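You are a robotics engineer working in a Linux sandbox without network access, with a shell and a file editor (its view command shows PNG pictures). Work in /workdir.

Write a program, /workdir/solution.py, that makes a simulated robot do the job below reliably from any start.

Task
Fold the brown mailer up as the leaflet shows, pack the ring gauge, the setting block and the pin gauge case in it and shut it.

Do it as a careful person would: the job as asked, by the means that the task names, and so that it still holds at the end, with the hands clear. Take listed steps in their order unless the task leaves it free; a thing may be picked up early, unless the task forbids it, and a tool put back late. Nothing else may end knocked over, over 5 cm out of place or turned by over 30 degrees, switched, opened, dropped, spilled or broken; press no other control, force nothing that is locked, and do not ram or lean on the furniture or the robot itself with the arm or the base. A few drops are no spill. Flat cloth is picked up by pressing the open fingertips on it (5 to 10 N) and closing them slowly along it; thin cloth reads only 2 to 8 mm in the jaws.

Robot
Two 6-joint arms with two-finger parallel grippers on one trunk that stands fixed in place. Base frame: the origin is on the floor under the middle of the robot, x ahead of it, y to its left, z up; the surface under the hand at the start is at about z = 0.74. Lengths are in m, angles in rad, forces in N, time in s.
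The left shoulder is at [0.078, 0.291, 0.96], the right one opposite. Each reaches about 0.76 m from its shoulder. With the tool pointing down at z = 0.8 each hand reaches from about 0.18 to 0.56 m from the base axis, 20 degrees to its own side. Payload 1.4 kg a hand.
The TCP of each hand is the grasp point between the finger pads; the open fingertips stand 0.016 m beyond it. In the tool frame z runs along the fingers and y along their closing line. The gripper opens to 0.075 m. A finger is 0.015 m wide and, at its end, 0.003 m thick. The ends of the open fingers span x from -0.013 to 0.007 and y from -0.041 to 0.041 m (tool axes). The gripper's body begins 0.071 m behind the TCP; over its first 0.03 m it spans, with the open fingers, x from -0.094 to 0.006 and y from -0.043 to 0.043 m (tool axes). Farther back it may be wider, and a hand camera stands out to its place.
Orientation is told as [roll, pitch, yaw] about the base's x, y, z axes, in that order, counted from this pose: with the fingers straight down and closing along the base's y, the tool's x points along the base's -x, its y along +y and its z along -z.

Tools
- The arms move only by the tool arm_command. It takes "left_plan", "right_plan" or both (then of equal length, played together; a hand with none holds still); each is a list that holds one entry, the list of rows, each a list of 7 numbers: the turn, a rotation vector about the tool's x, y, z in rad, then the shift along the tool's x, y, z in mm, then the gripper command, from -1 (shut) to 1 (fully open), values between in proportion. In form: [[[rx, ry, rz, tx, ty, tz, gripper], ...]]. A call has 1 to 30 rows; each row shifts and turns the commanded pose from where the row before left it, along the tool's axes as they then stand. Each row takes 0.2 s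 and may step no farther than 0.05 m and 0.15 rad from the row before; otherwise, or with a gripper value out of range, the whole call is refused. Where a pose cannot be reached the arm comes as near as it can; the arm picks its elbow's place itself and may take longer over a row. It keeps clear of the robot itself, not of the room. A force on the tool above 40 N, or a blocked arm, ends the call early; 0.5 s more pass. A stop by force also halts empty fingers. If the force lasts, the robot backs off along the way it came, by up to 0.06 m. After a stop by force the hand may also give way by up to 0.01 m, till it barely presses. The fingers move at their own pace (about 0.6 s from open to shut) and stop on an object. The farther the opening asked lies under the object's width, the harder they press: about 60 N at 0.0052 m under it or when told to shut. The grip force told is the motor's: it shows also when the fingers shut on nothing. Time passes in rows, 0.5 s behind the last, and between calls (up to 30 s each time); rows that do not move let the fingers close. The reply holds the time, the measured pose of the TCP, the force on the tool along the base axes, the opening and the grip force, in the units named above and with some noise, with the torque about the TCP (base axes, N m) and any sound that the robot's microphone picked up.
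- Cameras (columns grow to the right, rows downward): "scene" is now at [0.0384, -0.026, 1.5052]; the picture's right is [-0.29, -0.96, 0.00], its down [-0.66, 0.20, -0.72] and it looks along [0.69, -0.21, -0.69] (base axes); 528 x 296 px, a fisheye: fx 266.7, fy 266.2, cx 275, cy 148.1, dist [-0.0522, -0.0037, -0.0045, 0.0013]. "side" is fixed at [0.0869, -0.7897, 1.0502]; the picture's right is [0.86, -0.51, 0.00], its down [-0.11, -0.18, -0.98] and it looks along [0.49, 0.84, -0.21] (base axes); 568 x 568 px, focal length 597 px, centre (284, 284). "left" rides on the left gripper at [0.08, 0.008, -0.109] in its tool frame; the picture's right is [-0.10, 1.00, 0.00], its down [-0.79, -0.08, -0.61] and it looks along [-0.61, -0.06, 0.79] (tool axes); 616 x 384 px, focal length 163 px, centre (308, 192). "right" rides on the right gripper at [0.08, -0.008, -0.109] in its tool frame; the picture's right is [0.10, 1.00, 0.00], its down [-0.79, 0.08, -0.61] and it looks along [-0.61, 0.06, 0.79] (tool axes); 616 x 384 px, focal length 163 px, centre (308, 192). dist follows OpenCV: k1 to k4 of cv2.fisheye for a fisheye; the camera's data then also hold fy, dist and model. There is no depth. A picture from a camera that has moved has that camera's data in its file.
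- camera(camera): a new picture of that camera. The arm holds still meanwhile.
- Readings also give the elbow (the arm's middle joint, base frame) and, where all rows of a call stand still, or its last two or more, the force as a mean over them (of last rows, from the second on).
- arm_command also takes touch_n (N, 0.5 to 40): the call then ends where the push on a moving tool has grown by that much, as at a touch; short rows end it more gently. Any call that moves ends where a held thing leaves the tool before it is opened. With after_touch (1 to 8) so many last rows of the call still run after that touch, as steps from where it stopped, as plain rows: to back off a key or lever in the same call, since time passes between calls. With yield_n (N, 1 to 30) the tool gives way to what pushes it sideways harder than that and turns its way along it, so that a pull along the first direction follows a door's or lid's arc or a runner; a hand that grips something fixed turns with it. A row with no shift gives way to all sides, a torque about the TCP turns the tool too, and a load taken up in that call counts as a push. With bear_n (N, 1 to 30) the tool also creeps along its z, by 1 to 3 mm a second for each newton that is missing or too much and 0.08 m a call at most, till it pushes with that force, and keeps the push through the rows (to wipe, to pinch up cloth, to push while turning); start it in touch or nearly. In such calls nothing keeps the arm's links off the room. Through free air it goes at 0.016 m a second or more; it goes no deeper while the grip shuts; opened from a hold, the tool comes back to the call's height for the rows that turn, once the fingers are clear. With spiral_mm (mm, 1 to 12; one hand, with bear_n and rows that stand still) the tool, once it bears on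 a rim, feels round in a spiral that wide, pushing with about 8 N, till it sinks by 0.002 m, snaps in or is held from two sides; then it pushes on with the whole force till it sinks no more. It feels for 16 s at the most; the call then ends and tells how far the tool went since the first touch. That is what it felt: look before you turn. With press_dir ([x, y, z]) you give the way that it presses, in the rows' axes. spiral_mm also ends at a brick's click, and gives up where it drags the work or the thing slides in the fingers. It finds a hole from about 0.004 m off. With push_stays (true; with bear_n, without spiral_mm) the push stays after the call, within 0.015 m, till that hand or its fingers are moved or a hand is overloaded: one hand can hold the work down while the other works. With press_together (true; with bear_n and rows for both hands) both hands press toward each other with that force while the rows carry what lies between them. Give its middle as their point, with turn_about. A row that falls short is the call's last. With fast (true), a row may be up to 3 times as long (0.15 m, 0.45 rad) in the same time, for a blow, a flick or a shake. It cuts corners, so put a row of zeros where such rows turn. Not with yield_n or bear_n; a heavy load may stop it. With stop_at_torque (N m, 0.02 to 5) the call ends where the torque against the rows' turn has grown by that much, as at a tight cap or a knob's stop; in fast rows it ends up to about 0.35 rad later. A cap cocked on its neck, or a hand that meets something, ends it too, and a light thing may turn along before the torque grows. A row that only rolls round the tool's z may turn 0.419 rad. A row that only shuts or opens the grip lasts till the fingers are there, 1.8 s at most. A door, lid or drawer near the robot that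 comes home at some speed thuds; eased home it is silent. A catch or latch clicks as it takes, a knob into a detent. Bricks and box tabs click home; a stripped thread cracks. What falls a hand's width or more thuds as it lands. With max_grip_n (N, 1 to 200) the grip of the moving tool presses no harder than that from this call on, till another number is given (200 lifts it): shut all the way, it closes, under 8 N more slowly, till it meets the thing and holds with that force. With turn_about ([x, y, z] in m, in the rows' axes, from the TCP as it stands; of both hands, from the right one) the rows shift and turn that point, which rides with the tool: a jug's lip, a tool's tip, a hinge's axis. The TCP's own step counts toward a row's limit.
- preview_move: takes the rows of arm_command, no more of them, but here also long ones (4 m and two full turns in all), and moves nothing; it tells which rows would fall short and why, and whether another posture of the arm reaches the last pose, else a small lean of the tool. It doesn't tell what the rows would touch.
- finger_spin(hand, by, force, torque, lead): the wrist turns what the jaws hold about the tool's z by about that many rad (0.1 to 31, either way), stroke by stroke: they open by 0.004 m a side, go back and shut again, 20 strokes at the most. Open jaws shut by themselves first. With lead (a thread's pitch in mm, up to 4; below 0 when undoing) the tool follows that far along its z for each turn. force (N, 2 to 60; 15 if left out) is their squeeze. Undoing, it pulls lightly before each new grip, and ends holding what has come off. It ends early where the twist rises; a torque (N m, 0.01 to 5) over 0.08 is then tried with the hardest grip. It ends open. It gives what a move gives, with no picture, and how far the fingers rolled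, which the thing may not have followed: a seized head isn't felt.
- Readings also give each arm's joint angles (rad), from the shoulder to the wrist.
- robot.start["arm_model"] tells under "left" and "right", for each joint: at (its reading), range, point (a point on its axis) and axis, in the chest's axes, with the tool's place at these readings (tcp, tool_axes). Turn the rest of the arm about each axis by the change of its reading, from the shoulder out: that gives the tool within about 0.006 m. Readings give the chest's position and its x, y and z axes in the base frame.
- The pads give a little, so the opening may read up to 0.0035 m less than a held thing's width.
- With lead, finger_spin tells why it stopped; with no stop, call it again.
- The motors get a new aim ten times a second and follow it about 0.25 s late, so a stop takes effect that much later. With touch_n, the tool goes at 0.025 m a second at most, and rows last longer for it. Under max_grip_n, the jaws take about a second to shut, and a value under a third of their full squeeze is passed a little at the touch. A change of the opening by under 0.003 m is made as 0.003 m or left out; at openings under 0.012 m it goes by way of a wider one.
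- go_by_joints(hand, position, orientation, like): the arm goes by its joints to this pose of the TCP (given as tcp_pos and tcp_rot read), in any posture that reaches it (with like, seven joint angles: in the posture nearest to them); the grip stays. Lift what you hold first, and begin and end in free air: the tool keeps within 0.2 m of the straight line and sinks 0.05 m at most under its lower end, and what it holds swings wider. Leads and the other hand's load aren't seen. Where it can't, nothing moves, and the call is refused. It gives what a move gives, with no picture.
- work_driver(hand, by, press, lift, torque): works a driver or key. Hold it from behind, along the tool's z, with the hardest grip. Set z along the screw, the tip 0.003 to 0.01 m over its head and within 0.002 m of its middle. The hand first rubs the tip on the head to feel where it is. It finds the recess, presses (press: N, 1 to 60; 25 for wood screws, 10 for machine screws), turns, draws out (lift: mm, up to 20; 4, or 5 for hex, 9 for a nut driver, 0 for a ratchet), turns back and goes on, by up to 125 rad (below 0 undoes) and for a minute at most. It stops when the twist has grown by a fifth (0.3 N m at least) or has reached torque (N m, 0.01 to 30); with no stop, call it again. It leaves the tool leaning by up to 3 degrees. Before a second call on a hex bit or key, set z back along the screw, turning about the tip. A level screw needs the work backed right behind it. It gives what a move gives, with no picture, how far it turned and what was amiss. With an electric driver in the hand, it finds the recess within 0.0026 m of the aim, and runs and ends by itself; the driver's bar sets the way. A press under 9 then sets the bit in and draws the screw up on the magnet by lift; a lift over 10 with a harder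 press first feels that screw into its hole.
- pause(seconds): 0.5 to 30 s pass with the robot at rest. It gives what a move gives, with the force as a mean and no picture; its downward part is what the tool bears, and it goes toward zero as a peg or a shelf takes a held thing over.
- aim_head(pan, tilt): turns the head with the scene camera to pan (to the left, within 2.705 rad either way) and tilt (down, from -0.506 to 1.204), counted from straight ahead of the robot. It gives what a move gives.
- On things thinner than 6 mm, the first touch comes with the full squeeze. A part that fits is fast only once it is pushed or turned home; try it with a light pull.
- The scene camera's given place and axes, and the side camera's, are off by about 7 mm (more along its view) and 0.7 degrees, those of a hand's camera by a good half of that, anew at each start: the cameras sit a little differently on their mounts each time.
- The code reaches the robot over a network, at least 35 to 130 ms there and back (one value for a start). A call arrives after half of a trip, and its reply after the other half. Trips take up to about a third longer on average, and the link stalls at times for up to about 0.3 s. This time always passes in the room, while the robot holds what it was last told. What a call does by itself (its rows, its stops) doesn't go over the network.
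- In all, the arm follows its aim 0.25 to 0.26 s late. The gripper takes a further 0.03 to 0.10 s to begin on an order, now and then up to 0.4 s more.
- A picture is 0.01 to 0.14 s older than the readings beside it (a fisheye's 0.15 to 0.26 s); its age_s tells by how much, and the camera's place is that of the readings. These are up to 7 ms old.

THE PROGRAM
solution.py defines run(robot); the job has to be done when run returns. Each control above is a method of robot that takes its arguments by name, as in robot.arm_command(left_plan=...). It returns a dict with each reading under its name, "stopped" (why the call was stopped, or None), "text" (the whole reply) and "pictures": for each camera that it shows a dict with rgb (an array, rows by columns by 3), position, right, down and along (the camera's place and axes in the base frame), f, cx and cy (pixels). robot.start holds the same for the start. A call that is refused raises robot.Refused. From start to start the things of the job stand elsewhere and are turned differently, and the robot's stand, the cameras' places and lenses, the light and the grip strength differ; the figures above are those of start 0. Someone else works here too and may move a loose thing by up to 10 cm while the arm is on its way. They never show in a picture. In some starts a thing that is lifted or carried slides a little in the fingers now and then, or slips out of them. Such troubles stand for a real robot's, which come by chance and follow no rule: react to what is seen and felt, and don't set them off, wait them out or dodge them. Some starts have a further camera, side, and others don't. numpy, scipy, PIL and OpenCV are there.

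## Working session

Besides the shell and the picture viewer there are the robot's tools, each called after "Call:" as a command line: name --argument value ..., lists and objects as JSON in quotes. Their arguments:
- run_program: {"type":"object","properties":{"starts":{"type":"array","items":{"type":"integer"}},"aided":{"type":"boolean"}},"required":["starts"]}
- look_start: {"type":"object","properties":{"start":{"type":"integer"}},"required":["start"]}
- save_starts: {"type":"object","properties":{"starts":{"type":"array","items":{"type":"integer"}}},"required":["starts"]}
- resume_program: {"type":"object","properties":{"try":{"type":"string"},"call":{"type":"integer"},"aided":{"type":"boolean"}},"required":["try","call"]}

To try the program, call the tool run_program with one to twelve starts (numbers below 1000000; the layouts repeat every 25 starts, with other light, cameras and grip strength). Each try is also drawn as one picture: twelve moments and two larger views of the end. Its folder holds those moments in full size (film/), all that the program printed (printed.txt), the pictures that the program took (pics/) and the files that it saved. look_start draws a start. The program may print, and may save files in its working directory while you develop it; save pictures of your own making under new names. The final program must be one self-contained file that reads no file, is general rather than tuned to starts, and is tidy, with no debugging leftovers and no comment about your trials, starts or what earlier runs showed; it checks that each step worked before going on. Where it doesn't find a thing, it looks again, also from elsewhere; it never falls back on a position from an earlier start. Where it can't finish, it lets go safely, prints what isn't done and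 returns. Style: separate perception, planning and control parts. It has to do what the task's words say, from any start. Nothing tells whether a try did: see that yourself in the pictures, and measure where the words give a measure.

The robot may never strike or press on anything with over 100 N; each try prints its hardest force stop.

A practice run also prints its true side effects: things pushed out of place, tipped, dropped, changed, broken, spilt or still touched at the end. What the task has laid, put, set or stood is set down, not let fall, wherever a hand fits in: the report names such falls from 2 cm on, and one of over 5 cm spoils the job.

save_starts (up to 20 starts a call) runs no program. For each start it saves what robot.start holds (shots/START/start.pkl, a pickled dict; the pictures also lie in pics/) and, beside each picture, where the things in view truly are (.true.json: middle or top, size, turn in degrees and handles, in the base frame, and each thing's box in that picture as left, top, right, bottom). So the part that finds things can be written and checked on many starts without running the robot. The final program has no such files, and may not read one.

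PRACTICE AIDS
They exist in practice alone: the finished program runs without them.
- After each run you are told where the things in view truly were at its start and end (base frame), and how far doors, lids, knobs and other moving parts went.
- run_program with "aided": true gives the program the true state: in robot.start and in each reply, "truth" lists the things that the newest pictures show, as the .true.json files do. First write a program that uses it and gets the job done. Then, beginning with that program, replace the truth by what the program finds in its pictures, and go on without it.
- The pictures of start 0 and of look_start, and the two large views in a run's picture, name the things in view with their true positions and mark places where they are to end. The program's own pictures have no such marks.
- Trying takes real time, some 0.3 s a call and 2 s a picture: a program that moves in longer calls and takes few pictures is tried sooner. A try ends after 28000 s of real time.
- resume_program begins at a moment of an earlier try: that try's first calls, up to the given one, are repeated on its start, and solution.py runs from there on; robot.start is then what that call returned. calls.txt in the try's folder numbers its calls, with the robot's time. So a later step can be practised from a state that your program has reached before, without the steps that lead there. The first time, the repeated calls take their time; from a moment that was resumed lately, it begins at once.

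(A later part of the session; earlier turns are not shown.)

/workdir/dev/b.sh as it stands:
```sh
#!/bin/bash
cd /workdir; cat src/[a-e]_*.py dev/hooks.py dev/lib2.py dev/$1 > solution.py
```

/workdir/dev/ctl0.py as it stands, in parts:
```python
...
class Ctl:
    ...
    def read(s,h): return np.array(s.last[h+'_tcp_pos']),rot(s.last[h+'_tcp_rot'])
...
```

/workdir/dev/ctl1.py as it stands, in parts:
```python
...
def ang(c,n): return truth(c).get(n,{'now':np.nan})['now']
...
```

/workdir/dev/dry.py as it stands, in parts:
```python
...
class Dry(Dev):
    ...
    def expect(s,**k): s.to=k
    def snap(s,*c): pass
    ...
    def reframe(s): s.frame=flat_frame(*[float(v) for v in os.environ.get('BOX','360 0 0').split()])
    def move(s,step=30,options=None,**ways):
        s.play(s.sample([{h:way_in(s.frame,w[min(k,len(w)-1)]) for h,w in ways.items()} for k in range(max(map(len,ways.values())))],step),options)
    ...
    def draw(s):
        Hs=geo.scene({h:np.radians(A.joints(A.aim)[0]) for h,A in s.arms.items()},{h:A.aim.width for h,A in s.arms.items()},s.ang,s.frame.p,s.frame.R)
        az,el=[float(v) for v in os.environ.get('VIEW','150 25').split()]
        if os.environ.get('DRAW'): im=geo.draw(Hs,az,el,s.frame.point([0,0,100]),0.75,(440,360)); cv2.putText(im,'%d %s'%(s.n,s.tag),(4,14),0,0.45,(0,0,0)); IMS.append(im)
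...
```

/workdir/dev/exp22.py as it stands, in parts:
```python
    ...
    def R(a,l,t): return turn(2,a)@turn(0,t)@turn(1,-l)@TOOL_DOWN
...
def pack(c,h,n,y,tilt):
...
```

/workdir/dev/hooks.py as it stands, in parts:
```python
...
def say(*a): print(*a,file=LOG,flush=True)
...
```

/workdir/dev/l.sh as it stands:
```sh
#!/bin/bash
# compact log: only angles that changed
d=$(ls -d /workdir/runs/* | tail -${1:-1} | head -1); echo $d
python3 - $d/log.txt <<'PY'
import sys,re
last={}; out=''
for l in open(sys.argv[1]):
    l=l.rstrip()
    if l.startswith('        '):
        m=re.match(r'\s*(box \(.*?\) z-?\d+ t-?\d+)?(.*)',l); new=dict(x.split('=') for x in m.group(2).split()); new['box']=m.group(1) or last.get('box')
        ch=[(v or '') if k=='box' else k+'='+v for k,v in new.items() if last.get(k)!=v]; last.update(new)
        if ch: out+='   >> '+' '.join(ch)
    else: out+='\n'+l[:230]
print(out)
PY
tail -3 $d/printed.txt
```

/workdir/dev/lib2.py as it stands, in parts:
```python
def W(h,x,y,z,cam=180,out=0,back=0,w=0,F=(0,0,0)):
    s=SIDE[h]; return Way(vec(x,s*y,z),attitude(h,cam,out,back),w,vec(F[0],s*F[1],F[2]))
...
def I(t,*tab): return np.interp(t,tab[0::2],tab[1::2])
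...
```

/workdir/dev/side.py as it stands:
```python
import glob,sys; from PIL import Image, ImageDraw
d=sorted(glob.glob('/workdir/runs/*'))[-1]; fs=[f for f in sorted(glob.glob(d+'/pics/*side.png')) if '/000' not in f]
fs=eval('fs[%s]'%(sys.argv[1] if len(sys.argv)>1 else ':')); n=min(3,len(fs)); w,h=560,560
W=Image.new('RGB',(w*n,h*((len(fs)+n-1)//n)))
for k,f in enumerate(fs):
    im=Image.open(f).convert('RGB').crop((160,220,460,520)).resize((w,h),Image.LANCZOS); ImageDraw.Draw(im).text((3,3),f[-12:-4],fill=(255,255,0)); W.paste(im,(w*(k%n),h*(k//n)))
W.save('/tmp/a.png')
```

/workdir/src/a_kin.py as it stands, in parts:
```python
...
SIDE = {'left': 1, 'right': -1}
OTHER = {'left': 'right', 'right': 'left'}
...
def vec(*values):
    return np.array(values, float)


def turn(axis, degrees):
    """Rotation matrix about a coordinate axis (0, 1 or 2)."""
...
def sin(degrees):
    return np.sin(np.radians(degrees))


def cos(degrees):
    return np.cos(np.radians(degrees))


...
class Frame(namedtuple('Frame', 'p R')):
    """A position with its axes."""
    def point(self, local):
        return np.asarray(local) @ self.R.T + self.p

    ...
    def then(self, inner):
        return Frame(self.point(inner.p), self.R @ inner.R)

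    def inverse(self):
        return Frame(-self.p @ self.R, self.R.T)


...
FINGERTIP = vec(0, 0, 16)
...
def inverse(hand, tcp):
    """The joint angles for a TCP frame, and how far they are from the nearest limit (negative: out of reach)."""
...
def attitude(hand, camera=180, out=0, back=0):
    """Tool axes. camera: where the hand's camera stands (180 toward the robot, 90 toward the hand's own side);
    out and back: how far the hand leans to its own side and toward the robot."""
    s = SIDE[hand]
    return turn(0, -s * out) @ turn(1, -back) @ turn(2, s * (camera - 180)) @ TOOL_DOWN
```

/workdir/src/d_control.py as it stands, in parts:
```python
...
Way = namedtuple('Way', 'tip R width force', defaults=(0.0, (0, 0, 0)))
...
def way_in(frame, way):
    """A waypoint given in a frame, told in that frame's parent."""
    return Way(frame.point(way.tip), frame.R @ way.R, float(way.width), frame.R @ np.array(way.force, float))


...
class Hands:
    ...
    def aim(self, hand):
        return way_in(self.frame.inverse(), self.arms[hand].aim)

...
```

```bash
cd /workdir/dev; cat > exp23.py <<'E'
def lid_frame(lam): return Frame(vec(61.5,0,74.5),turn(1,-lam))
def tuck_frame(lam,tau): return lid_frame(lam).then(Frame(vec(0,0,119),turn(1,-tau)))
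def down(way,N): return way._replace(force=way.force+vec(0,0,-N))
LAM=-14; OUT=float(os.environ.get('OUT',68)); TO=float(os.environ.get('TO',65))
def TK(h,tau,w,y=62,lam=LAM,N=0,d=32): return down(way_in(tuck_frame(lam,tau),W(h,0,y,d,90,TO,0,w)),N)
def WG(h,om,d=48,Ft=0,w=None,s=52,off=0,N=0):
    w=I(om,0,30,60,60,110,60,125,48,180,0) if w is None else w
    x=-d*sin(om)+I(om,0,5+off,60,3,90,0,130,-2,180,-2); y=92+d*cos(om)+I(om,0,0,60,3,90,1.4,180,0)
    if om>=125: w=max(-x+I(om,125,9,160,1.4),0) if om<178 else 0
    return down(way_in(lid_frame(LAM),W(h,x+w/2,y,s,90,OUT,0,w,(-cos(om)*Ft,-sin(om)*Ft,0))),N)
def wing(c,h):
    c.tag='wing'; k=h[0].upper()+'w'; a=WG(h,0,off=22)
    c.move(**{h:[WG(h,0,d=110,off=22),a]}); c.draw(); c.move(8,**{h:[WG(h,0)]})
    for t0,t1 in ((0,60),(60,120),(120,180)):
        c.expect(**{k:min(t1,174)}); c.move(6,**{h:[WG(h,t,Ft=I(t,0,0,15,2.5,110,2.5,140,0)) for t in np.arange(t0+7.5,t1+1,7.5)]+[WG(h,180,N=4)]*3*(t1>170)}); c.draw()
def unwing(c,h):
    c.expect(**{h[0].upper()+'w':95}); return [WG(h,t) for t in np.arange(172.5,59,-7.5)]+[WG(h,50,d=90)]
def V(h,lam,tau,beta,b=44,gap=0,F=0,Fl=0,y=0,w=None,out=8):
    T=tuck_frame(lam,tau); P=T.point([1.4,0,b]); v=vec(cos(beta),0,sin(beta))
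    w=min((1.4+b*sin(tau)-1.4*cos(tau))/cos(lam-beta)+gap,75) if w is None else w
    p=P+v*w/2; f=-lid_frame(lam).R[:,2]*F-lid_frame(lam).R[:,0]*Fl
    return Way(vec(p[0],SIDE[h]*y,p[2]+7*sin(out)),turn(1,-beta)@attitude(h,90,out,0),w,f)
def L(h,lam,beta,w,a=45,F=0,y=0,out=8):
    Lf=lid_frame(lam); p=Lf.point([1.4,0,119-a])-vec(cos(beta),0,sin(beta))*w/2
    return Way(vec(p[0],SIDE[h]*y,p[2]+7*sin(out)),turn(1,-beta)@attitude(h,90,out,0),w,-Lf.R[:,0]*F)
def shut(c,h):
    c.tag='shut'; c.move(**{h:[W(h,40,200,270,90,25,-10,60),V(h,LAM,25,-15,w=60)]}); c.draw()
    c.expect(T=110,Lid=5); c.move(6,**{h:[V(h,I(t,60,LAM,110,5),t,I(t,60,-15,110,-18),gap=I(t,60,20,110,4),F=I(t,55,0,100,4)) for t in np.arange(40,111,7)]}); c.draw()
    for l0,l1 in ((5,35),(35,55),(55,66)):
        c.expect(T=114,Lid=l1); c.move(5,**{h:[V(h,l,I(l,5,110,20,115),I(l,5,-18,20,-10,66,32),gap=I(l,5,4,20,0),F=I(l,5,4,30,1),Fl=I(l,10,0,30,2)) for l in np.linspace(l0,l1,7)[1:]]}); c.draw()
    c.expect(T=103,Lid=70); c.move(4,**{h:[L(h,67,30,60,F=3),L(h,70,25,75,F=3)]}); c.draw()
    c.expect(T=90,Lid=90); c.move(4,**{h:[L(h,l,I(l,70,25,90,15),75,F=I(l,70,3,90,8)) for l in np.arange(74,91,4)]+[L(h,90,15,75,F=10)]*2}); c.draw(); c.snap('side')
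    c.move(8,**{h:[L(h,90,15,75),L(h,75,15,75),L(h,50,15,75)]}); c.move(**{h:[W(h,0,280,170,140,10,10,75)]}); c.snap('side','scene')
def experiment(c):
    c.reframe(); c.guard=30; H,K='right','left'
    if os.environ.get('DRY'): c.ang.update(F=90,B=90,Lid=LAM,**{k+n:90 for k in 'LR' for n in ('fe','be','o','t','i')}); c.move(**{h:[W(h,0,280,140,180,0,20,60)] for h in SIDE}); say('----')
    c.tag='tuck'; c.move(right=[W(H,40,260,230,120,35,0,50),TK(H,0,50,150)],left=[W(K,60,280,170,120,35,0,30),WG(K,0,d=110,off=22)]); c.move(12,right=[TK(H,0,50)]); c.move(4,right=[TK(H,0,0),TK(H,0,0),TK(H,0,0,N=5)]); c.draw()
    wing(c,K); c.snap('side'); c.tag='tuck'
    for t0,t1 in ((0,60),(60,125)):
        c.expect(T=t1); c.move(6,right=[TK(H,t,0,N=2) for t in np.linspace(t0,t1,13)[1:]]); c.draw()
    c.expect(T=68); c.move(10,right=[TK(H,t,0) for t in np.arange(115,64,-10)]); c.move(6,right=[TK(H,65,30)]); c.move(15,right=[TK(H,65,30,130),TK(H,40,30,200)]); c.draw()
    wing(c,H); c.snap('side'); c.move(8,**{h:unwing(c,h) for h in SIDE}); c.expect(Lw=95,Rw=95); c.move(right=[W(H,0,280,170,120,35,0,60)],left=[W(K,20,250,220,100,35,0,60)]); c.snap('side','scene'); c.reframe()
    shut(c,K)
E
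./b.sh exp23.py; BOX="385 0 0" DRAW=1 python3 dry.py | sed -n '/----/,$p' | cut -c1-260
```

```text
----
2 tuck [18]: ik r -4@17(0 48 54 92 25 -89); ik l -5@17(-7 64 51 93 24 -106)
3 tuck [8]: ik r 0@0(2 47 55 88 25 -86)
4 tuck [10]: T r -1@7(-12 0 -15)
5 wing [4]: ik l -5@0(-7 64 51 93 24 -106); ik-cmd l 4@1
6 wing [3]: Lw l 0@2(-27 -22 -12)
7 wing [8]: Lw l -1@0(-27 -23 -12); T r -1@0(-12 0 -15)
8 wing [15]: T r -1@0(-12 0 -15)
9 wing [12]: Lid l -1@7(-4 2 -18); T l -1@7(-57 2 -49); Lw l -1@11(-35 0 -29); T r -1@0(-12 0 -15)
10 tuck [24]: Lid l -1@0(-4 2 -18); T l -1@18(-67 -18 -46); Lw l -1@0(-35 0 -29); T r -1@0(-6 0 -12)
11 tuck [24]: ik r -33@23(18 55 143 -121 43 -100); Lid l -1@0(-4 2 -18); T l -1@14(-48 -15 -36); Lw l -1@0(-35 0 -29); T r -1@23(-12 0 -15); ik-cmd r -29@23
12 tuck [18]: ik r -29@0(18 52 145 -117 43 -98); Lid l -1@0(-4 2 -18); T l -1@17(-52 0 -35); Lw l -1@0(-35 0 -29); T r -1@0(-2 0 -12); ik-cmd r -22@1
13 tuck [3]: T r 0@0(-19 5 -15)
15 wing [10]: ik r -5@6(-7 64 51 93 24 -106); ik-cmd r 0@5
16 wing [3]: Rw r 0@2(-27 22 -12)
17 wing [8]: Lid l -1@0(-4 2 -18); T l -1@0(-52 0 -35); Lw l -1@0(-35 0 -29); Rw r -1@0(-27 23 -12)
18 wing [15]: Lid l -1@0(-4 2 -18); T l -1@0(-52 0 -35); Lw l -1@0(-35 0 -29)
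19 wing [12]: Lid l -1@0(-4 2 -18); T l -1@0(-52 0 -35); Lw l -1@0(-35 0 -29); Lid r -1@7(-4 -2 -18); T r -1@7(-52 0 -35); Rw r -1@11(-35 0 -29)
20 wing [23]: Lid l -1@0(7 3 -14); T l -1@5(-69 -34 -43); Lw l -1@0(-28 2 -44); Lid r -1@0(7 -3 -14); T r -1@5(-69 34 -43); Rw r -1@0(-35 -2 -48)
22 shut [11]: ik l -56@10(33 66 14 109 75 -57); T l -1@10(-1 36 -18)
23 shut [20]: ik l -53@0(34 65 14 109 75 -56); Lid l -1@15(-3 40 -25); T l -1@2(-6 32 -12); ik-cmd l -18@5
24 shut [12]: ik l -18@0(38 69 14 106 73 -52); Lid l -1@0(-23 32 -12); T l -1@0(-10 25 -29); ik-cmd l -13@1
```

```bash
cd /workdir/dev; cat > s2.py <<'E'
exec(open('/workdir/src/a_kin.py').read())
def m(tip,R,bx): return inverse('left',Frame(vec(*tip)+[bx,0,0]-R@FINGERTIP,R))[1]
def mm(tip,R): return min(m(tip,R,bx) for bx in (365,395))
for name,tip in [('wing far',(110,200,125)),('wing0',(95,140,125)),('wing90',(55,92,115)),('wing180',(72,44,125)),('pinchflat',(72,120,125))]:
    print(name)
    for lam in (0,-10):
        print('  lam',lam,*['| out%d:'%o+' '.join('%3.0f'%mm(tip,turn(1,-lam)@attitude('left',90,o,b)) for b in (-10,0,10)) for o in (50,60,70,80)])
for name,tip in [('tuck0',(130,10,235)),('tuck45',(95,10,228)),('tuck90',(65,10,200)),('tuck110',(45,10,180)),('l30',(0,10,150)),('l57',(-25,10,105))]:
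    print(name)
    for cam in (90,):
        print('  cam',cam,*['| out%d:'%o+' '.join('%3.0f'%mm(tip,turn(1,-b)@attitude('left',cam,o,0)) for b in (-15,0,15,30,45)) for o in (5,20,35,50)])
E
python3 s2.py
```

```text
wing far
  lam 0 | out50: -2  24  38 | out60:-10  18  28 | out70:-26   6  18 | out80:-51 -17   8
  lam -10 | out50:-27   6  32 | out60:-32   4  29 | out70:-41  -4  19 | out80:-56 -23   9
wing0
  lam 0 | out50: 12  37  41 | out60:  9  28  31 | out70: -0  18  21 | out80:-24   8  11
  lam -10 | out50: -9  21  40 | out60:-11  23  30 | out70:-19  18  21 | out80:-47   8  11
wing90
  lam 0 | out50: 31  40  45 | out60: 28  30  35 | out70: 18  19  25 | out80:  3   9  17
  lam -10 | out50: 14  38  42 | out60: 16  28  33 | out70: 13  18  24 | out80: -3   8  16
wing180
  lam 0 | out50: 32  42  48 | out60: 28  32  39 | out70: 18  22  30 | out80:  8  13  23
  lam -10 | out50: 13  38  45 | out60: 21  29  36 | out70: 16  20  28 | out80:  6  12  22
pinchflat
  lam 0 | out50: 21  39  43 | out60: 19  29  32 | out70: 11  18  22 | out80:-12   8  13
  lam -10 | out50:  3  29  41 | out60:  3  27  31 | out70: -4  18  22 | out80:-24   8  13
tuck0
  cam 90 | out5:-69 -45 -18   9  36 | out20:-54 -29  -1  28  55 | out35:-38 -12  15  43  51 | out50:-19   5  30  54  49
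tuck45
  cam 90 | out5:-54 -30  -5  21  48 | out20:-39 -14  13  41  57 | out35:-21   4  31  57  53 | out50: -3  22  47  55  51
tuck90
  cam 90 | out5:-36 -13  12  37  57 | out20:-20   5  31  57  59 | out35: -9  23  49  59  50 | out50: 18  41  50  55  43
tuck110
  cam 90 | out5:-25 -10  23  46  56 | out20:-13  17  41  63  55 | out35: 10  35  56  57  44 | out50: 31  44  51  48  37
l30
  cam 90 | out5:-17  15  35  54  53 | out20: 10  32  52  58  45 | out35: 28  48  59  45  34 | out50: 38  45  48  36  26
l57
  cam 90 | out5:  7  28  46  63  51 | out20: 25  44  61  49  38 | out35: 41  60  48  36  26 | out50: 39  46  38  27  19
```

```bash
cd /workdir/dev; cat > exp23.py <<'E'
exec(open('/workdir/dev/exp22.py').read().split('def experiment')[0]) if 0 else None
def lid_frame(lam): return Frame(vec(61.5,0,74.5),turn(1,-lam))
def tuck_frame(lam,tau): return lid_frame(lam).then(Frame(vec(0,0,119),turn(1,-tau)))
def down(way,N): return way._replace(force=way.force+vec(0,0,-N))
LAM=-10
def SP(h,x,y,w,s=38,F=(0,0,0),N=0): return down(way_in(lid_frame(LAM),W(h,x,y,s,90,I(y,60,74,150,66),I(y,100,0,140,3,200,12),w,F)),N)
def WG(h,om,d=None,Ft=0,off=0,N=0):
    d=d or I(om,60,44,130,32); w=I(om,0,24,60,54,100,52,125,42)
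    x=-d*sin(om)+I(om,0,5+off,60,3,90,0,130,-2,180,-2); y=92+d*cos(om)+I(om,0,0,60,3,90,1.4,180,0)
    if om>=125: w=max(-x+I(om,125,12,160,1.4),0) if om<178 else 0
    return SP(h,x+w/2,y,w,F=(-cos(om)*Ft,-sin(om)*Ft,0),N=N)
def wing(c,h):
    c.tag='wing'; k=h[0].upper()+'w'
    c.move(**{h:[WG(h,0,d=100,off=20),WG(h,0,off=20)]}); c.draw(); c.move(8,**{h:[WG(h,0)]})
    for t0,t1 in ((0,60),(60,120),(120,180)):
        c.expect(**{k:min(t1,174)}); c.move(6,**{h:[WG(h,t,Ft=I(t,0,0,15,3,110,3,140,0)) for t in np.arange(t0+7.5,t1+1,7.5)]+[WG(h,180,N=6)]*3*(t1>170)}); c.draw()
def unwing(c,h):
    c.expect(**{h[0].upper()+'w':95}); c.move(8,**{h:[WG(h,t) for t in np.arange(172.5,59,-7.5)]+[WG(h,50,d=100)]})
VO=35
def V(h,lam,tau,beta,b=44,gap=0,F=0,Fl=0,y=0,w=None,off=0,Ft=0):
    T=tuck_frame(lam,tau); P=T.point([1.4+off,0,b]); v=vec(cos(beta),0,sin(beta))
    w=min((1.4+b*sin(tau)-1.4*cos(tau))/cos(lam-beta)+gap,75) if w is None else w
    p=P+v*w/2; f=-lid_frame(lam).R[:,2]*F-lid_frame(lam).R[:,0]*Fl-T.R[:,0]*Ft; R=turn(1,-beta)
    return Way(vec(p[0],SIDE[h]*y,p[2])+R[:,2]*7*sin(VO),R@attitude(h,90,VO,0),w,f)
def L(h,lam,beta,w,a=45,F=0,y=0):
    Lf=lid_frame(lam); p=Lf.point([1.4,0,119-a])-vec(cos(beta),0,sin(beta))*w/2; R=turn(1,-beta)
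    return Way(vec(p[0],SIDE[h]*y,p[2])+R[:,2]*7*sin(VO),R@attitude(h,90,VO,0),w,-Lf.R[:,0]*F)
def tuck(c,h):
    c.tag='tuck'; c.move(**{h:[W(h,40,230,240,90,40,20,20),V(h,LAM,0,22,b=95,w=10,off=25,y=60),V(h,LAM,0,22,b=52,w=10,off=25)]}); c.draw()
    for t0,t1 in ((0,55),(55,110)):
        c.expect(T=t1); c.move(6,**{h:[V(h,LAM,t,I(t,0,22,110,8),b=I(t,0,50,50,44),w=I(t,0,10,60,56),off=I(t,0,12,40,4,80,1,100,0),Ft=I(t,0,0,15,4.5)) for t in np.linspace(t0,t1,12)]}); c.draw()
def shut(c,h):
    c.tag='shut'
    for l0,l1 in ((LAM,15),(15,40),(40,56),(56,66)):
        c.expect(T=114,Lid=l1); c.move(5,**{h:[V(h,l,I(l,0,110,20,115),I(l,LAM,8,10,0,30,5,66,30),gap=I(l,LAM,12,15,0),F=I(l,0,4.5,35,1),Fl=I(l,LAM,0,10,2)) for l in np.linspace(l0,l1,7)[1:]]}); c.draw()
    c.expect(T=103,Lid=70); c.move(4,**{h:[L(h,67,30,60,F=3),L(h,70,25,75,F=3)]}); c.draw()
    c.expect(T=90,Lid=90); c.move(4,**{h:[L(h,l,I(l,70,25,90,15),75,F=I(l,70,3,90,8)) for l in np.arange(74,91,4)]+[L(h,90,15,75,F=10)]*2}); c.draw(); c.snap('side')
    c.move(8,**{h:[L(h,90,15,75),L(h,75,15,75),L(h,50,15,75)]}); c.move(**{h:[W(h,0,280,170,140,10,10,75)]}); c.snap('side','scene')
def experiment(c):
    c.reframe(); c.guard=30; H,K='right','left'
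    if os.environ.get('DRY'): c.ang.update(F=90,B=90,Lid=LAM,**{k+n:90 for k in 'LR' for n in ('fe','be','o','t','i')}); c.move(**{h:[W(h,0,280,140,180,0,20,60)] for h in SIDE}); say('----')
    else: c.snap('left','right','scene'); pack(c,'left','setting block',-4,0); c.reframe()
    c.tag='hold'; c.move(right=[W(H,40,260,150,120,40,15,50),SP(H,0,195,50)],left=[W(K,60,280,150,120,40,15,30),WG(K,0,d=100,off=20)]); c.move(12,right=[SP(H,0,115,50)]); c.move(4,right=[SP(H,0,115,0),SP(H,0,115,0),SP(H,0,115,0,N=5)]); c.draw()
    wing(c,K); c.snap('side'); c.move(8,right=[SP(H,0,115,0),SP(H,0,115,24)]); c.move(15,right=[SP(H,0,195,24)])
    wing(c,H); c.snap('side'); unwing(c,H); tuck(c,H); c.snap('side'); unwing(c,K); c.move(left=[W(K,20,280,160,120,35,10,60)]); c.snap('side','left')
    shut(c,H)
E
sed -i 1d exp23.py; python3 - <<'E'
s=open('/workdir/dev/exp22.py').read().split('def experiment')[0]
open('/workdir/dev/exp23.py','w').write(s+open('/workdir/dev/exp23.py').read()) if 0 else None
t=open('/workdir/dev/exp23.py').read(); open('/workdir/dev/exp23.py','w').write(s+t)
E
./b.sh exp23.py; BOX="385 0 0" DRAW=1 python3 dry.py | sed -n '/----/,$p' | sed 's/; L[a-z]* l -*[01]@[0-9]*([^)]*)//g' | cut -c1-220
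```

```text
----
4 hold [10]: Rw r -1@7(3 -1 -18)
6 wing [3]: Lw l -1@2(-39 -15 -22)
7 wing [8]: Lw l -1@1(-36 -24 -20); Rw r -1@0(3 -1 -18)
8 wing [10]: Rw r -1@0(3 -1 -18)
9 wing [12]: Lid l -1@7(-4 2 -18); Rw r -1@0(3 -1 -18)
10 wing [4]: Rw r -1@0(3 -1 -18)
13 wing [3]: Rw r -1@2(-39 15 -22)
14 wing [8]: Lid l -1@0(-4 2 -18); Rw r -1@1(-36 24 -20)
15 wing [10]: Lid l -1@0(-4 2 -18)
16 wing [12]: Lid l -1@0(-4 2 -18); Lid r -1@7(-4 -2 -18); Rw r -1@8(-31 0 -20)
17 wing [25]: Lid l -1@0(-4 2 -18); Lid r -1@0(7 -2 -14); Rw r -1@0(-24 -2 -22)
18 tuck [16]: T r 4@15(7 15 -20)
19 tuck [14]: Lid l -1@0(-4 2 -18); T r 3@0(7 15 -20)
20 tuck [12]: Lid l -1@0(-4 2 -18); T l 6@11(-62 -12 -38)
21 tuck [25]: Lid l -1@0(7 2 -14); T l 6@0(-62 -14 -38)
23 shut [12]: Lid r 6@11(7 -22 -14); T r 6@11(1 -22 -12)
24 shut [12]: Lid r 7@0(7 -22 -14)
```

View /tmp/a.png

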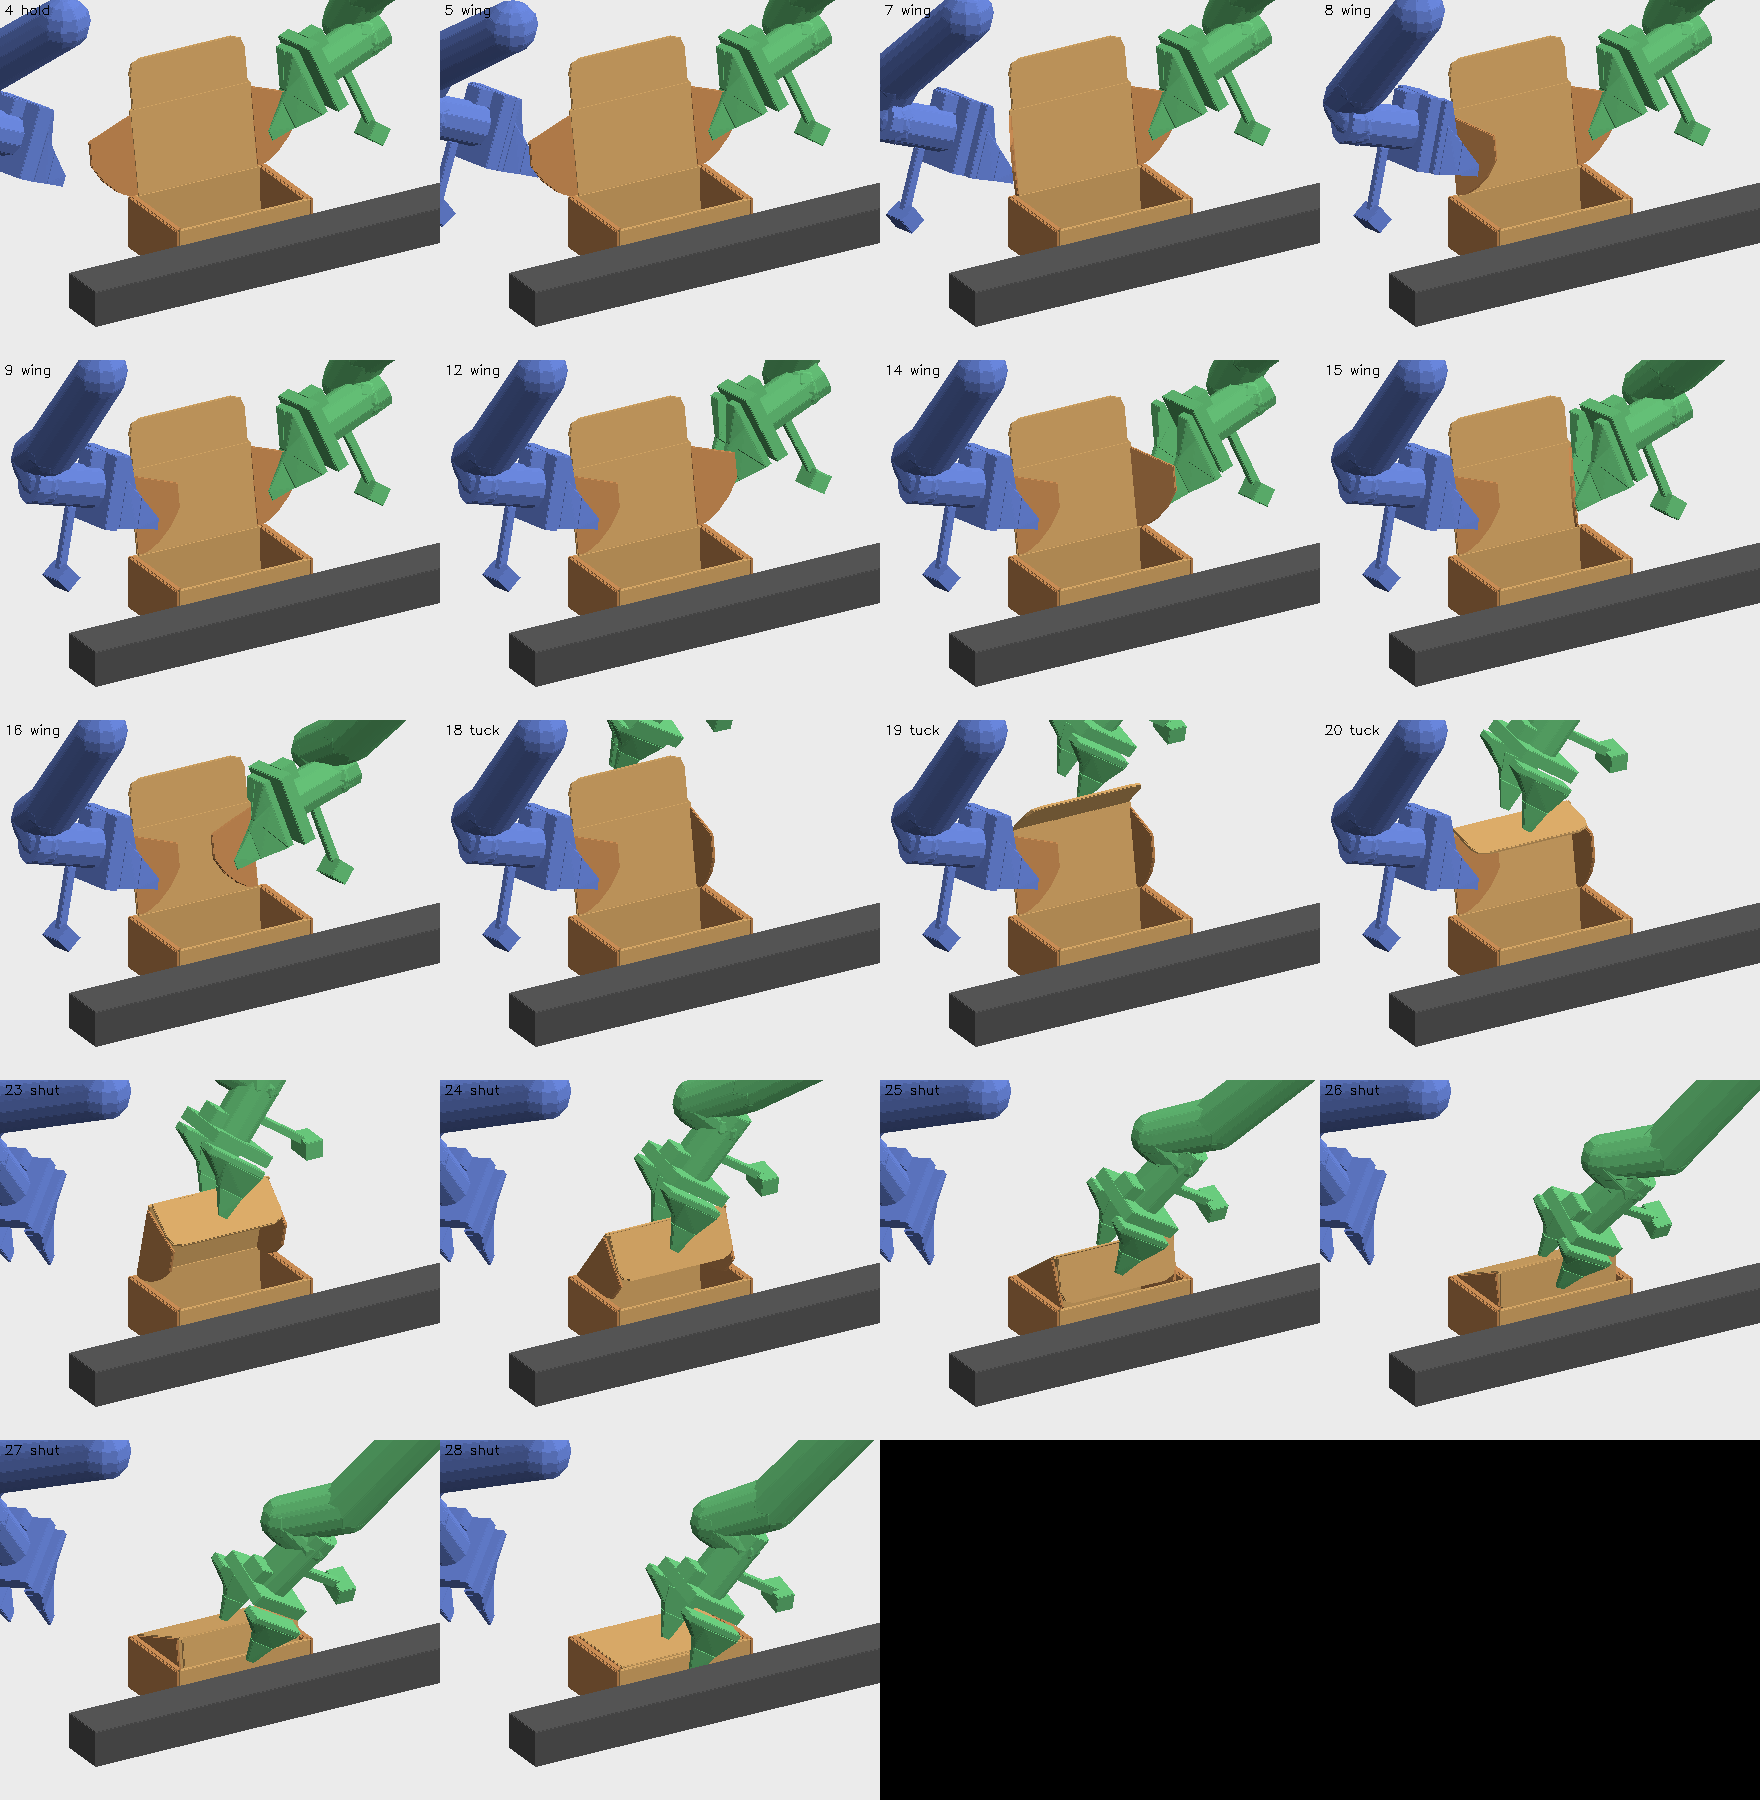

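```bash
cd /workdir; tail -3 runs/070_start2/calls.txt; head -3 runs/070_start2/calls.txt
```

```text
292 629.8 s camera
293 632.0 s arm_command
294 632.1 s camera
1 3.8 s arm_command
2 4.8 s arm_command
3 7.0 s arm_command
```

Call:
resume_program --try "070_start2" --call 293 --aided true

```text
start 2: the program ran to its end; ended at 635 s after 7 calls; force stops 0; side effects: none; picture: runs/071_start2/film.png
truly, at the start (base frame, m): brown mailer middle [0.389, 0.031, 0.741], turned -88.0 degrees; ring gauge middle [0.727, 0.368, 0.748], turned -105.0 degrees; brown mailer inside top [0.393, 0.031, 0.743], turned -88.0 degrees; setting block middle [0.535, 0.274, 0.748], turned 149.0 degrees; pin gauge case middle [0.511, -0.377, 0.748], turned -105.0 degrees; brown mailer right front ear middle [0.297, -0.1, 0.741], turned to -0.0 degrees (shut 90.0, open 0.0); brown mailer front wall middle [0.292, 0.027, 0.741], turned to 0.0 degrees (shut 90.0, open 0.0); brown mailer right outer wall middle [0.394, -0.109, 0.741], turned to -0.0 degrees (shut 90.0, open 0.0); brown mailer right wall top middle [0.396, -0.149, 0.741], turned to 0.0 degrees (shut 90.0, open 0.0); brown mailer right inner wall middle [0.397, -0.188, 0.741], turned to 0.0 degrees (shut 90.0, open 0.0); brown mailer right back ear middle [0.491, -0.093, 0.741], turned to 0.0 degrees (shut 90.0, open 0.0); brown mailer left front ear middle [0.288, 0.155, 0.741], turned to -0.0 degrees (shut 90.0, open 0.0); brown mailer back wall middle [0.488, 0.034, 0.741], turned to -0.0 degrees (shut 90.0, open 0.0); brown mailer left inner wall middle [0.382, 0.25, 0.741], turned to 0.0 degrees (shut 90.0, open 0.0); brown mailer left outer wall middle [0.385, 0.171, 0.741], turned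 to 0.0 degrees (shut 90.0, open 0.0); brown mailer left wall top middle [0.383, 0.211, 0.741], turned to 0.0 degrees (shut 90.0, open 0.0)
truly, at the end (base frame, m): brown mailer middle [0.398, -0.012, 0.741], turned -91.0 degrees; ring gauge middle [0.401, 0.039, 0.751], turned -106.0 degrees; brown mailer inside top [0.402, -0.012, 0.743], turned -91.0 degrees; setting block middle [0.547, 0.221, 0.748], turned 138.0 degrees; pin gauge case middle [0.4, -0.064, 0.751], turned -177.0 degrees; brown mailer left lid wing middle [0.478, 0.106, 0.873], turned to 2.3 degrees (shut 90.0, open 0.0); brown mailer left back ear middle [0.433, 0.088, 0.777], turned to 89.6 degrees (shut 90.0, open 0.0); brown mailer right lid wing middle [0.474, -0.132, 0.872], turned to 1.1 degrees (shut 90.0, open 0.0); brown mailer left wall top middle [0.399, 0.089, 0.814], turned to 90.8 degrees (shut 90.0, open 0.0); brown mailer left outer wall middle [0.399, 0.092, 0.778], turned to 89.6 degrees (shut 90.0, open 0.0); brown mailer left inner wall middle [0.399, 0.085, 0.778], turned to 88.7 degrees (shut 90.0, open 0.0); brown mailer right wall top middle [0.396, -0.112, 0.814], turned to 92.7 degrees (shut 90.0, open 0.0); brown mailer right outer wall middle [0.396, -0.115, 0.778], turned to 89.6 degrees (shut 90.0, open 0.0); brown mailer right front ear middle [0.362, -0.111, 0.776], turned to 89.6 degrees (shut 90.0, open 0.0); brown mailer right inner wall middle [0.396, -0.108, 0.778], turned to 86.8 degrees (shut 90.0, open 0.0); brown mailer right back ear middle [0.43, -0.112, 0.777], turned to 89.6 degrees (shut 90.0, open 0.0)
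truly, parts that move: brown mailer right front ear turns from 90 (shut) to 0 (open) degrees: -0 at the start, -0 to 89.6 on the way, 89.6 at the end; brown mailer front wall turns from 90 (shut) to 0 (open) degrees: 0 at the start, 0 to 90.6 on the way, 90.6 at the end; brown mailer right outer wall turns from 90 (shut) to 0 (open) degrees: -0 at the start, -0 to 89.6 on the way, 89.6 at the end; brown mailer right wall top turns from 90 (shut) to 0 (open) degrees: 0 at the start, 0 to 92.7 on the way, 92.7 at the end; brown mailer right inner wall turns from 90 (shut) to 0 (open) degrees: 0 at the start, 0 to 86.8 on the way, 86.8 at the end; brown mailer right back ear turns from 90 (shut) to 0 (open) degrees: 0 at the start, 0 to 89.6 on the way, 89.6 at the end; brown mailer left front ear turns from 90 (shut) to 0 (open) degrees: -0 at the start, -0 to -0 on the way, -0 at the end; brown mailer back wall turns from 90 (shut) to 0 (open) degrees: -0 at the start, -0 to 89.4 on the way, 89.4 at the end
```

```bash
cd /workdir/dev; ./l.sh | cut -c1-200; python3 side.py
```

```text
/workdir/runs/071_start2
   >> F=91 Lid=-15 Lo=90 Lt=91 Li=89 Lw=2 Ro=90 Rt=93 Ri=87 Rw=1 box (398 -12 -1) z0 t0
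restored /workdir/runs/070_start2/states.pkl 67
#68 pic left   >> Rbe=90
#69 pic right   >> Lbe=90
#70 pic scene
setting block 47.24876762781662 318.0
#71 635s pick | l (538 229 57) err(-1 -2 -1) F(-2 1 1) w58.0   >> B=89
TROUBLE box moved
#72 pic left   >> Rfe=90
#73 pic right
#74 pic side
```

```bash
cd /workdir/dev; sed -i "s/else: c.snap('left','right','scene'); pack(c,'left','setting block',-4,0); c.reframe()/else: c.guard=0; c.snap('left','right','scene'); pack(c,'left','setting block',-4,0); c.reframe(); c.guard=30/" exp23.py; ./b.sh exp23.py
```

```text
(no output)
```

Call:
resume_program --try "070_start2" --call 293 --aided true

```text
start 2: the program ran to its end; ended at 688 s after 37 calls; force stops 0; side effects: mailer right dust is still touched; picture: runs/072_start2/film.png
truly, at the start (base frame, m): brown mailer middle [0.389, 0.031, 0.741], turned -88.0 degrees; ring gauge middle [0.727, 0.368, 0.748], turned -105.0 degrees; brown mailer inside top [0.393, 0.031, 0.743], turned -88.0 degrees; setting block middle [0.535, 0.274, 0.748], turned 149.0 degrees; pin gauge case middle [0.511, -0.377, 0.748], turned -105.0 degrees; brown mailer right front ear middle [0.297, -0.1, 0.741], turned to -0.0 degrees (shut 90.0, open 0.0); brown mailer front wall middle [0.292, 0.027, 0.741], turned to 0.0 degrees (shut 90.0, open 0.0); brown mailer right outer wall middle [0.394, -0.109, 0.741], turned to -0.0 degrees (shut 90.0, open 0.0); brown mailer right wall top middle [0.396, -0.149, 0.741], turned to 0.0 degrees (shut 90.0, open 0.0); brown mailer right inner wall middle [0.397, -0.188, 0.741], turned to 0.0 degrees (shut 90.0, open 0.0); brown mailer right back ear middle [0.491, -0.093, 0.741], turned to 0.0 degrees (shut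 90.0, open 0.0); brown mailer left front ear middle [0.288, 0.155, 0.741], turned to -0.0 degrees (shut 90.0, open 0.0); brown mailer back wall middle [0.488, 0.034, 0.741], turned to -0.0 degrees (shut 90.0, open 0.0); brown mailer left inner wall middle [0.382, 0.25, 0.741], turned to 0.0 degrees (shut 90.0, open 0.0); brown mailer left outer wall middle [0.385, 0.171, 0.741], turned to 0.0 degrees (shut 90.0, open 0.0); brown mailer left wall top middle [0.383, 0.211, 0.741], turned to 0.0 degrees (shut 90.0, open 0.0)
truly, at the end (base frame, m): brown mailer middle [0.358, -0.003, 0.741], turned -93.0 degrees; ring gauge middle [0.363, 0.048, 0.751], turned -107.0 degrees; brown mailer inside top [0.362, -0.003, 0.743], turned -93.0 degrees; setting block middle [0.362, -0.007, 0.751], turned 177.0 degrees; pin gauge case middle [0.358, -0.055, 0.751], turned -179.0 degrees; brown mailer right lid wing middle [0.414, -0.125, 0.875], turned to 8.5 degrees (shut 90.0, open 0.0); brown mailer left lid wing middle [0.43, 0.113, 0.874], turned to 3.0 degrees (shut 90.0, open 0.0); brown mailer lid middle [0.425, -0.006, 0.874], turned to -7.1 degrees (shut 90.0, open 0.0); brown mailer left back ear middle [0.397, 0.095, 0.776], turned to 89.6 degrees (shut 90.0, open 0.0); brown mailer back wall middle [0.419, -0.006, 0.778], turned to 91.0 degrees (shut 90.0, open 0.0); brown mailer left wall top middle [0.364, 0.097, 0.814], turned to 90.4 degrees (shut 90.0, open 0.0); brown mailer right wall top middle [0.353, -0.103, 0.814], turned to 92.6 degrees (shut 90.0, open 0.0); brown mailer left inner wall middle [0.363, 0.093, 0.778], turned to 89.0 degrees (shut 90.0, open 0.0); brown mailer left outer wall middle [0.364, 0.101, 0.778], turned to 89.6 degrees (shut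 90.0, open 0.0); brown mailer right outer wall middle [0.353, -0.106, 0.778], turned to 89.6 degrees (shut 90.0, open 0.0); brown mailer right inner wall middle [0.353, -0.099, 0.778], turned to 86.8 degrees (shut 90.0, open 0.0)
truly, parts that move: brown mailer right front ear turns from 90 (shut) to 0 (open) degrees: -0 at the start, -0 to 89.6 on the way, 89.6 at the end; brown mailer front wall turns from 90 (shut) to 0 (open) degrees: 0 at the start, 0 to 90.6 on the way, 90.5 at the end; brown mailer right outer wall turns from 90 (shut) to 0 (open) degrees: -0 at the start, -0 to 89.6 on the way, 89.6 at the end; brown mailer right wall top turns from 90 (shut) to 0 (open) degrees: 0 at the start, 0 to 92.7 on the way, 92.6 at the end; brown mailer right inner wall turns from 90 (shut) to 0 (open) degrees: 0 at the start, 0 to 86.8 on the way, 86.8 at the end; brown mailer right back ear turns from 90 (shut) to 0 (open) degrees: 0 at the start, 0 to 89.6 on the way, 89.6 at the end; brown mailer left front ear turns from 90 (shut) to 0 (open) degrees: -0 at the start, -0 to -0 on the way, -0 at the end; brown mailer back wall turns from 90 (shut) to 0 (open) degrees: -0 at the start, -0 to 91 on the way, 91 at the end
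```

```bash
cd /workdir/dev; ./l.sh | cut -c1-200; python3 side.py
```

```text
/workdir/runs/072_start2
   >> Lid=-15 Lbe=90 Lo=90 Lt=91 Li=89 Lw=2 Rbe=90 Ro=90 Rt=93 Ri=87 Rw=1 box (398 -12 -1) z0 t0
restored /workdir/runs/070_start2/states.pkl 67
#68 pic left
#69 pic right
#70 pic scene
setting block 47.24876762781662 318.0
#71 635s pick | l (538 229 57) err(-2 -1 -2) F(-2 0 2) w58.0   >> B=89
#72 pic left   >> Rfe=90
#73 636s pick | l (542 225 29) err(-2 0 -3) F(-1 1 2) w58.0
#74 637s pick | l (549 221 15) err(0 0 -1) F(-4 0 1) w58.0
#75 638s pick | l (548 221 8) err(-1 0 -2) F(1 1 2) w58.0
    follow miss (1 0 1) bias (1 0 2)
#76 640s pick | l (548 221 8) err(-2 0 -5) F(-3 0 1) w27.7
#77 641s pick | l (548 221 23) err(-11 3 -12) F(4 -1 -5) w27.7
50.9
#78 647s place | l (0 -4 100) err(-5 4 -8) F(0 0 -1) w27.7   >> F=91
#79 pic left
#80 648s place | l (0 -4 60) err(-6 4 -9) F(1 0 0) w27.7
#81 650s place | l (5 -7 32) err(-8 6 -9) F(-1 1 -1) w27.7
#82 651s place | l (7 -9 22) err(-6 4 -8) F(-1 3 -1) w27.7
    follow miss (-1 1 -1) bias (6 -5 8)
#83 651s place | l (7 -9 19) err(-7 5 -9) F(0 0 3) w27.7
#84 653s place | l (7 -9 19) err(-1 1 -5) F(-1 2 1) w33.7   >> F=90
#85 656s place | l (0 -4 110) err(0 0 -1) F(1 -1 -1) w33.7
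#86 pic left
(3 -4 0) {'name': 'setting block', 'centre': [0.401, -0.016, 0.751], 'size': [0.06, 0.028, 0.016], 'yaw': 179.0, 'tilt': 0, 'foot_top_z': [0.743, 0.759]}
#87 659s place | l (0 280 140) err(-1 -1 2) F(3 -1 -1) w60.7
#88 664s hold | r (68 -195 112) err(-2 2 3) F(-3 1 0) w49.6 | l (105 192 105) err(0 -1 0) F(-2 -1 1) w23.6
#89 666s hold | r (68 -115 112) err(-3 2 3) F(-4 2 0) w49.6
#90 669s hold | r (68 -115 112) err(0 2 2) F(3 -2 6) w2.0   >> Lid=-10 B=90
#91 670s wing | l (105 136 105) err(1 -2 0) F(0 0 0) w23.6
#92 671s wing | l (85 136 109) err(1 -1 0) F(6 3 -1) w23.6   >> Lw=9
#93 673s wing | l (60 117 113) err(-3 -1 0) F(5 4 -2) w53.9   >> Lw=20 Rw=9 box (383 -20 8) z3 t1
#94 676s wing | l (60 76 113) err(5 -3 5) F(5 2 -1) w43.7   >> Lw=6 Rw=13 box (378 -24 11) z4 t2
#95 679s wing | l (66 60 112) err(-1 5 -24) F(-1 0 1) w0.0   >> Lw=3 Rw=9 box (383 -20 7) z3 t1
#96 pic side
#97 681s wing | r (68 -115 112) err(-1 3 3) F(0 -1 0) w24.1   >> Lt=90 Lw=5 Rw=2 B=91 box (383 -21 7) z0 t0
#98 683s wing | r (68 -195 112) err(0 1 1) F(3 -2 -1) w24.1
#99 684s wing | r (105 -136 105) err(-3 4 3) F(-5 2 0) w24.1
#100 686s wing | r (85 -136 109) err(-1 3 -1) F(4 -2 -2) w24.0   >> Lw=3 Rw=8 box (380 -19 6) z0 t0
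#101 688s wing | r (60 -117 113) err(-9 9 5) F(4 -2 -1) w53.4   >> Lid=-7 box (358 -3 -3) z0 t0
TROUBLE box moved
#102 pic left
#103 pic right
#104 pic side
```

```bash
cd /workdir/dev; python3 - <<'E'
s=open('exp23.py').read()
s='def lid_frame'+s.split('def lid_frame')[1].split('def experiment')[0]
s=s.replace("def wing(c,h):\n","def wing(c,h):\n    H=OTHER[h]; a=c.aim(H)\n")
s=s.replace("""c.move(6,**{h:[WG(h,t,Ft=I(t,0,0,15,3,110,3,140,0)) for t in np.arange(t0+7.5,t1+1,7.5)]+[WG(h,180,N=6)]*3*(t1>170)}); c.draw()""",
"""ways=[WG(h,t,Ft=I(t,0,0,15,5,110,5.5,140,0)) for t in np.arange(t0+7.5,t1+1,7.5)]+[WG(h,180)]*3*(t1>170)
        c.move(6,**{h:ways,H:[a._replace(force=a.force-0.6*w.force) for w in ways]}); c.draw()
    c.move(4,**{h:[WG(h,180,N=14)]})""")
s=s.replace("((0,60),(60,120),(120,180))","((0,30),(30,60),(60,90),(90,120),(120,150),(150,180))")
s+='''def TK(h,w,y=58,N=0): return down(way_in(tuck_frame(LAM,16),W(h,0,y,32,90,52,0,w)),N)
def experiment(c):
    c.reframe(); c.guard=30; H,K='right','left'
    if os.environ.get('DRY'): c.ang.update(F=90,B=90,Lid=LAM,**{k+n:90 for k in 'LR' for n in ('fe','be','o','t','i')}); c.move(**{h:[W(h,0,280,140,180,0,20,60)] for h in SIDE}); say('----')
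    def out(y): a=TK(H,60,y); return a._replace(tip=a.tip+[12,0,(y-58)*0.3])
    c.tag='hold'; c.move(right=[W(H,40,260,220,120,40,15,60),out(130)],left=[W(K,60,280,150,120,40,15,30),WG(K,0,d=100,off=20)]); c.move(12,right=[out(58)]); c.expect(T=16); c.move(4,right=[TK(H,0),TK(H,0),TK(H,0,N=10)]); c.draw()
    wing(c,K); c.snap('side'); c.expect(T=0); c.move(8,right=[TK(H,0),TK(H,30)]); c.move(15,right=[out(130),out(190)])
    wing(c,H); c.snap('side'); c.move(4,right=[WG(H,180)]); unwing(c,H); tuck(c,H); c.snap('side'); c.move(4,left=[WG(K,180)]); unwing(c,K); c.move(left=[W(K,20,280,160,120,35,10,60)]); c.snap('side','left')
    shut(c,H)
'''
open('exp24.py','w').write(s)
E
./b.sh exp24.py; BOX="397 -10 0" python3 dry.py | sed -n '/----/,$p' | grep -E 'ik|hands|beam|table|ROW' | cut -c1-220; sed -n 313p ../runs/072_start2/calls.txt
```

```text
15 wing [11]: ik-cmd r 3@10; T r 3@0(-13 -18 -12)
313 659.2 s arm_command
```

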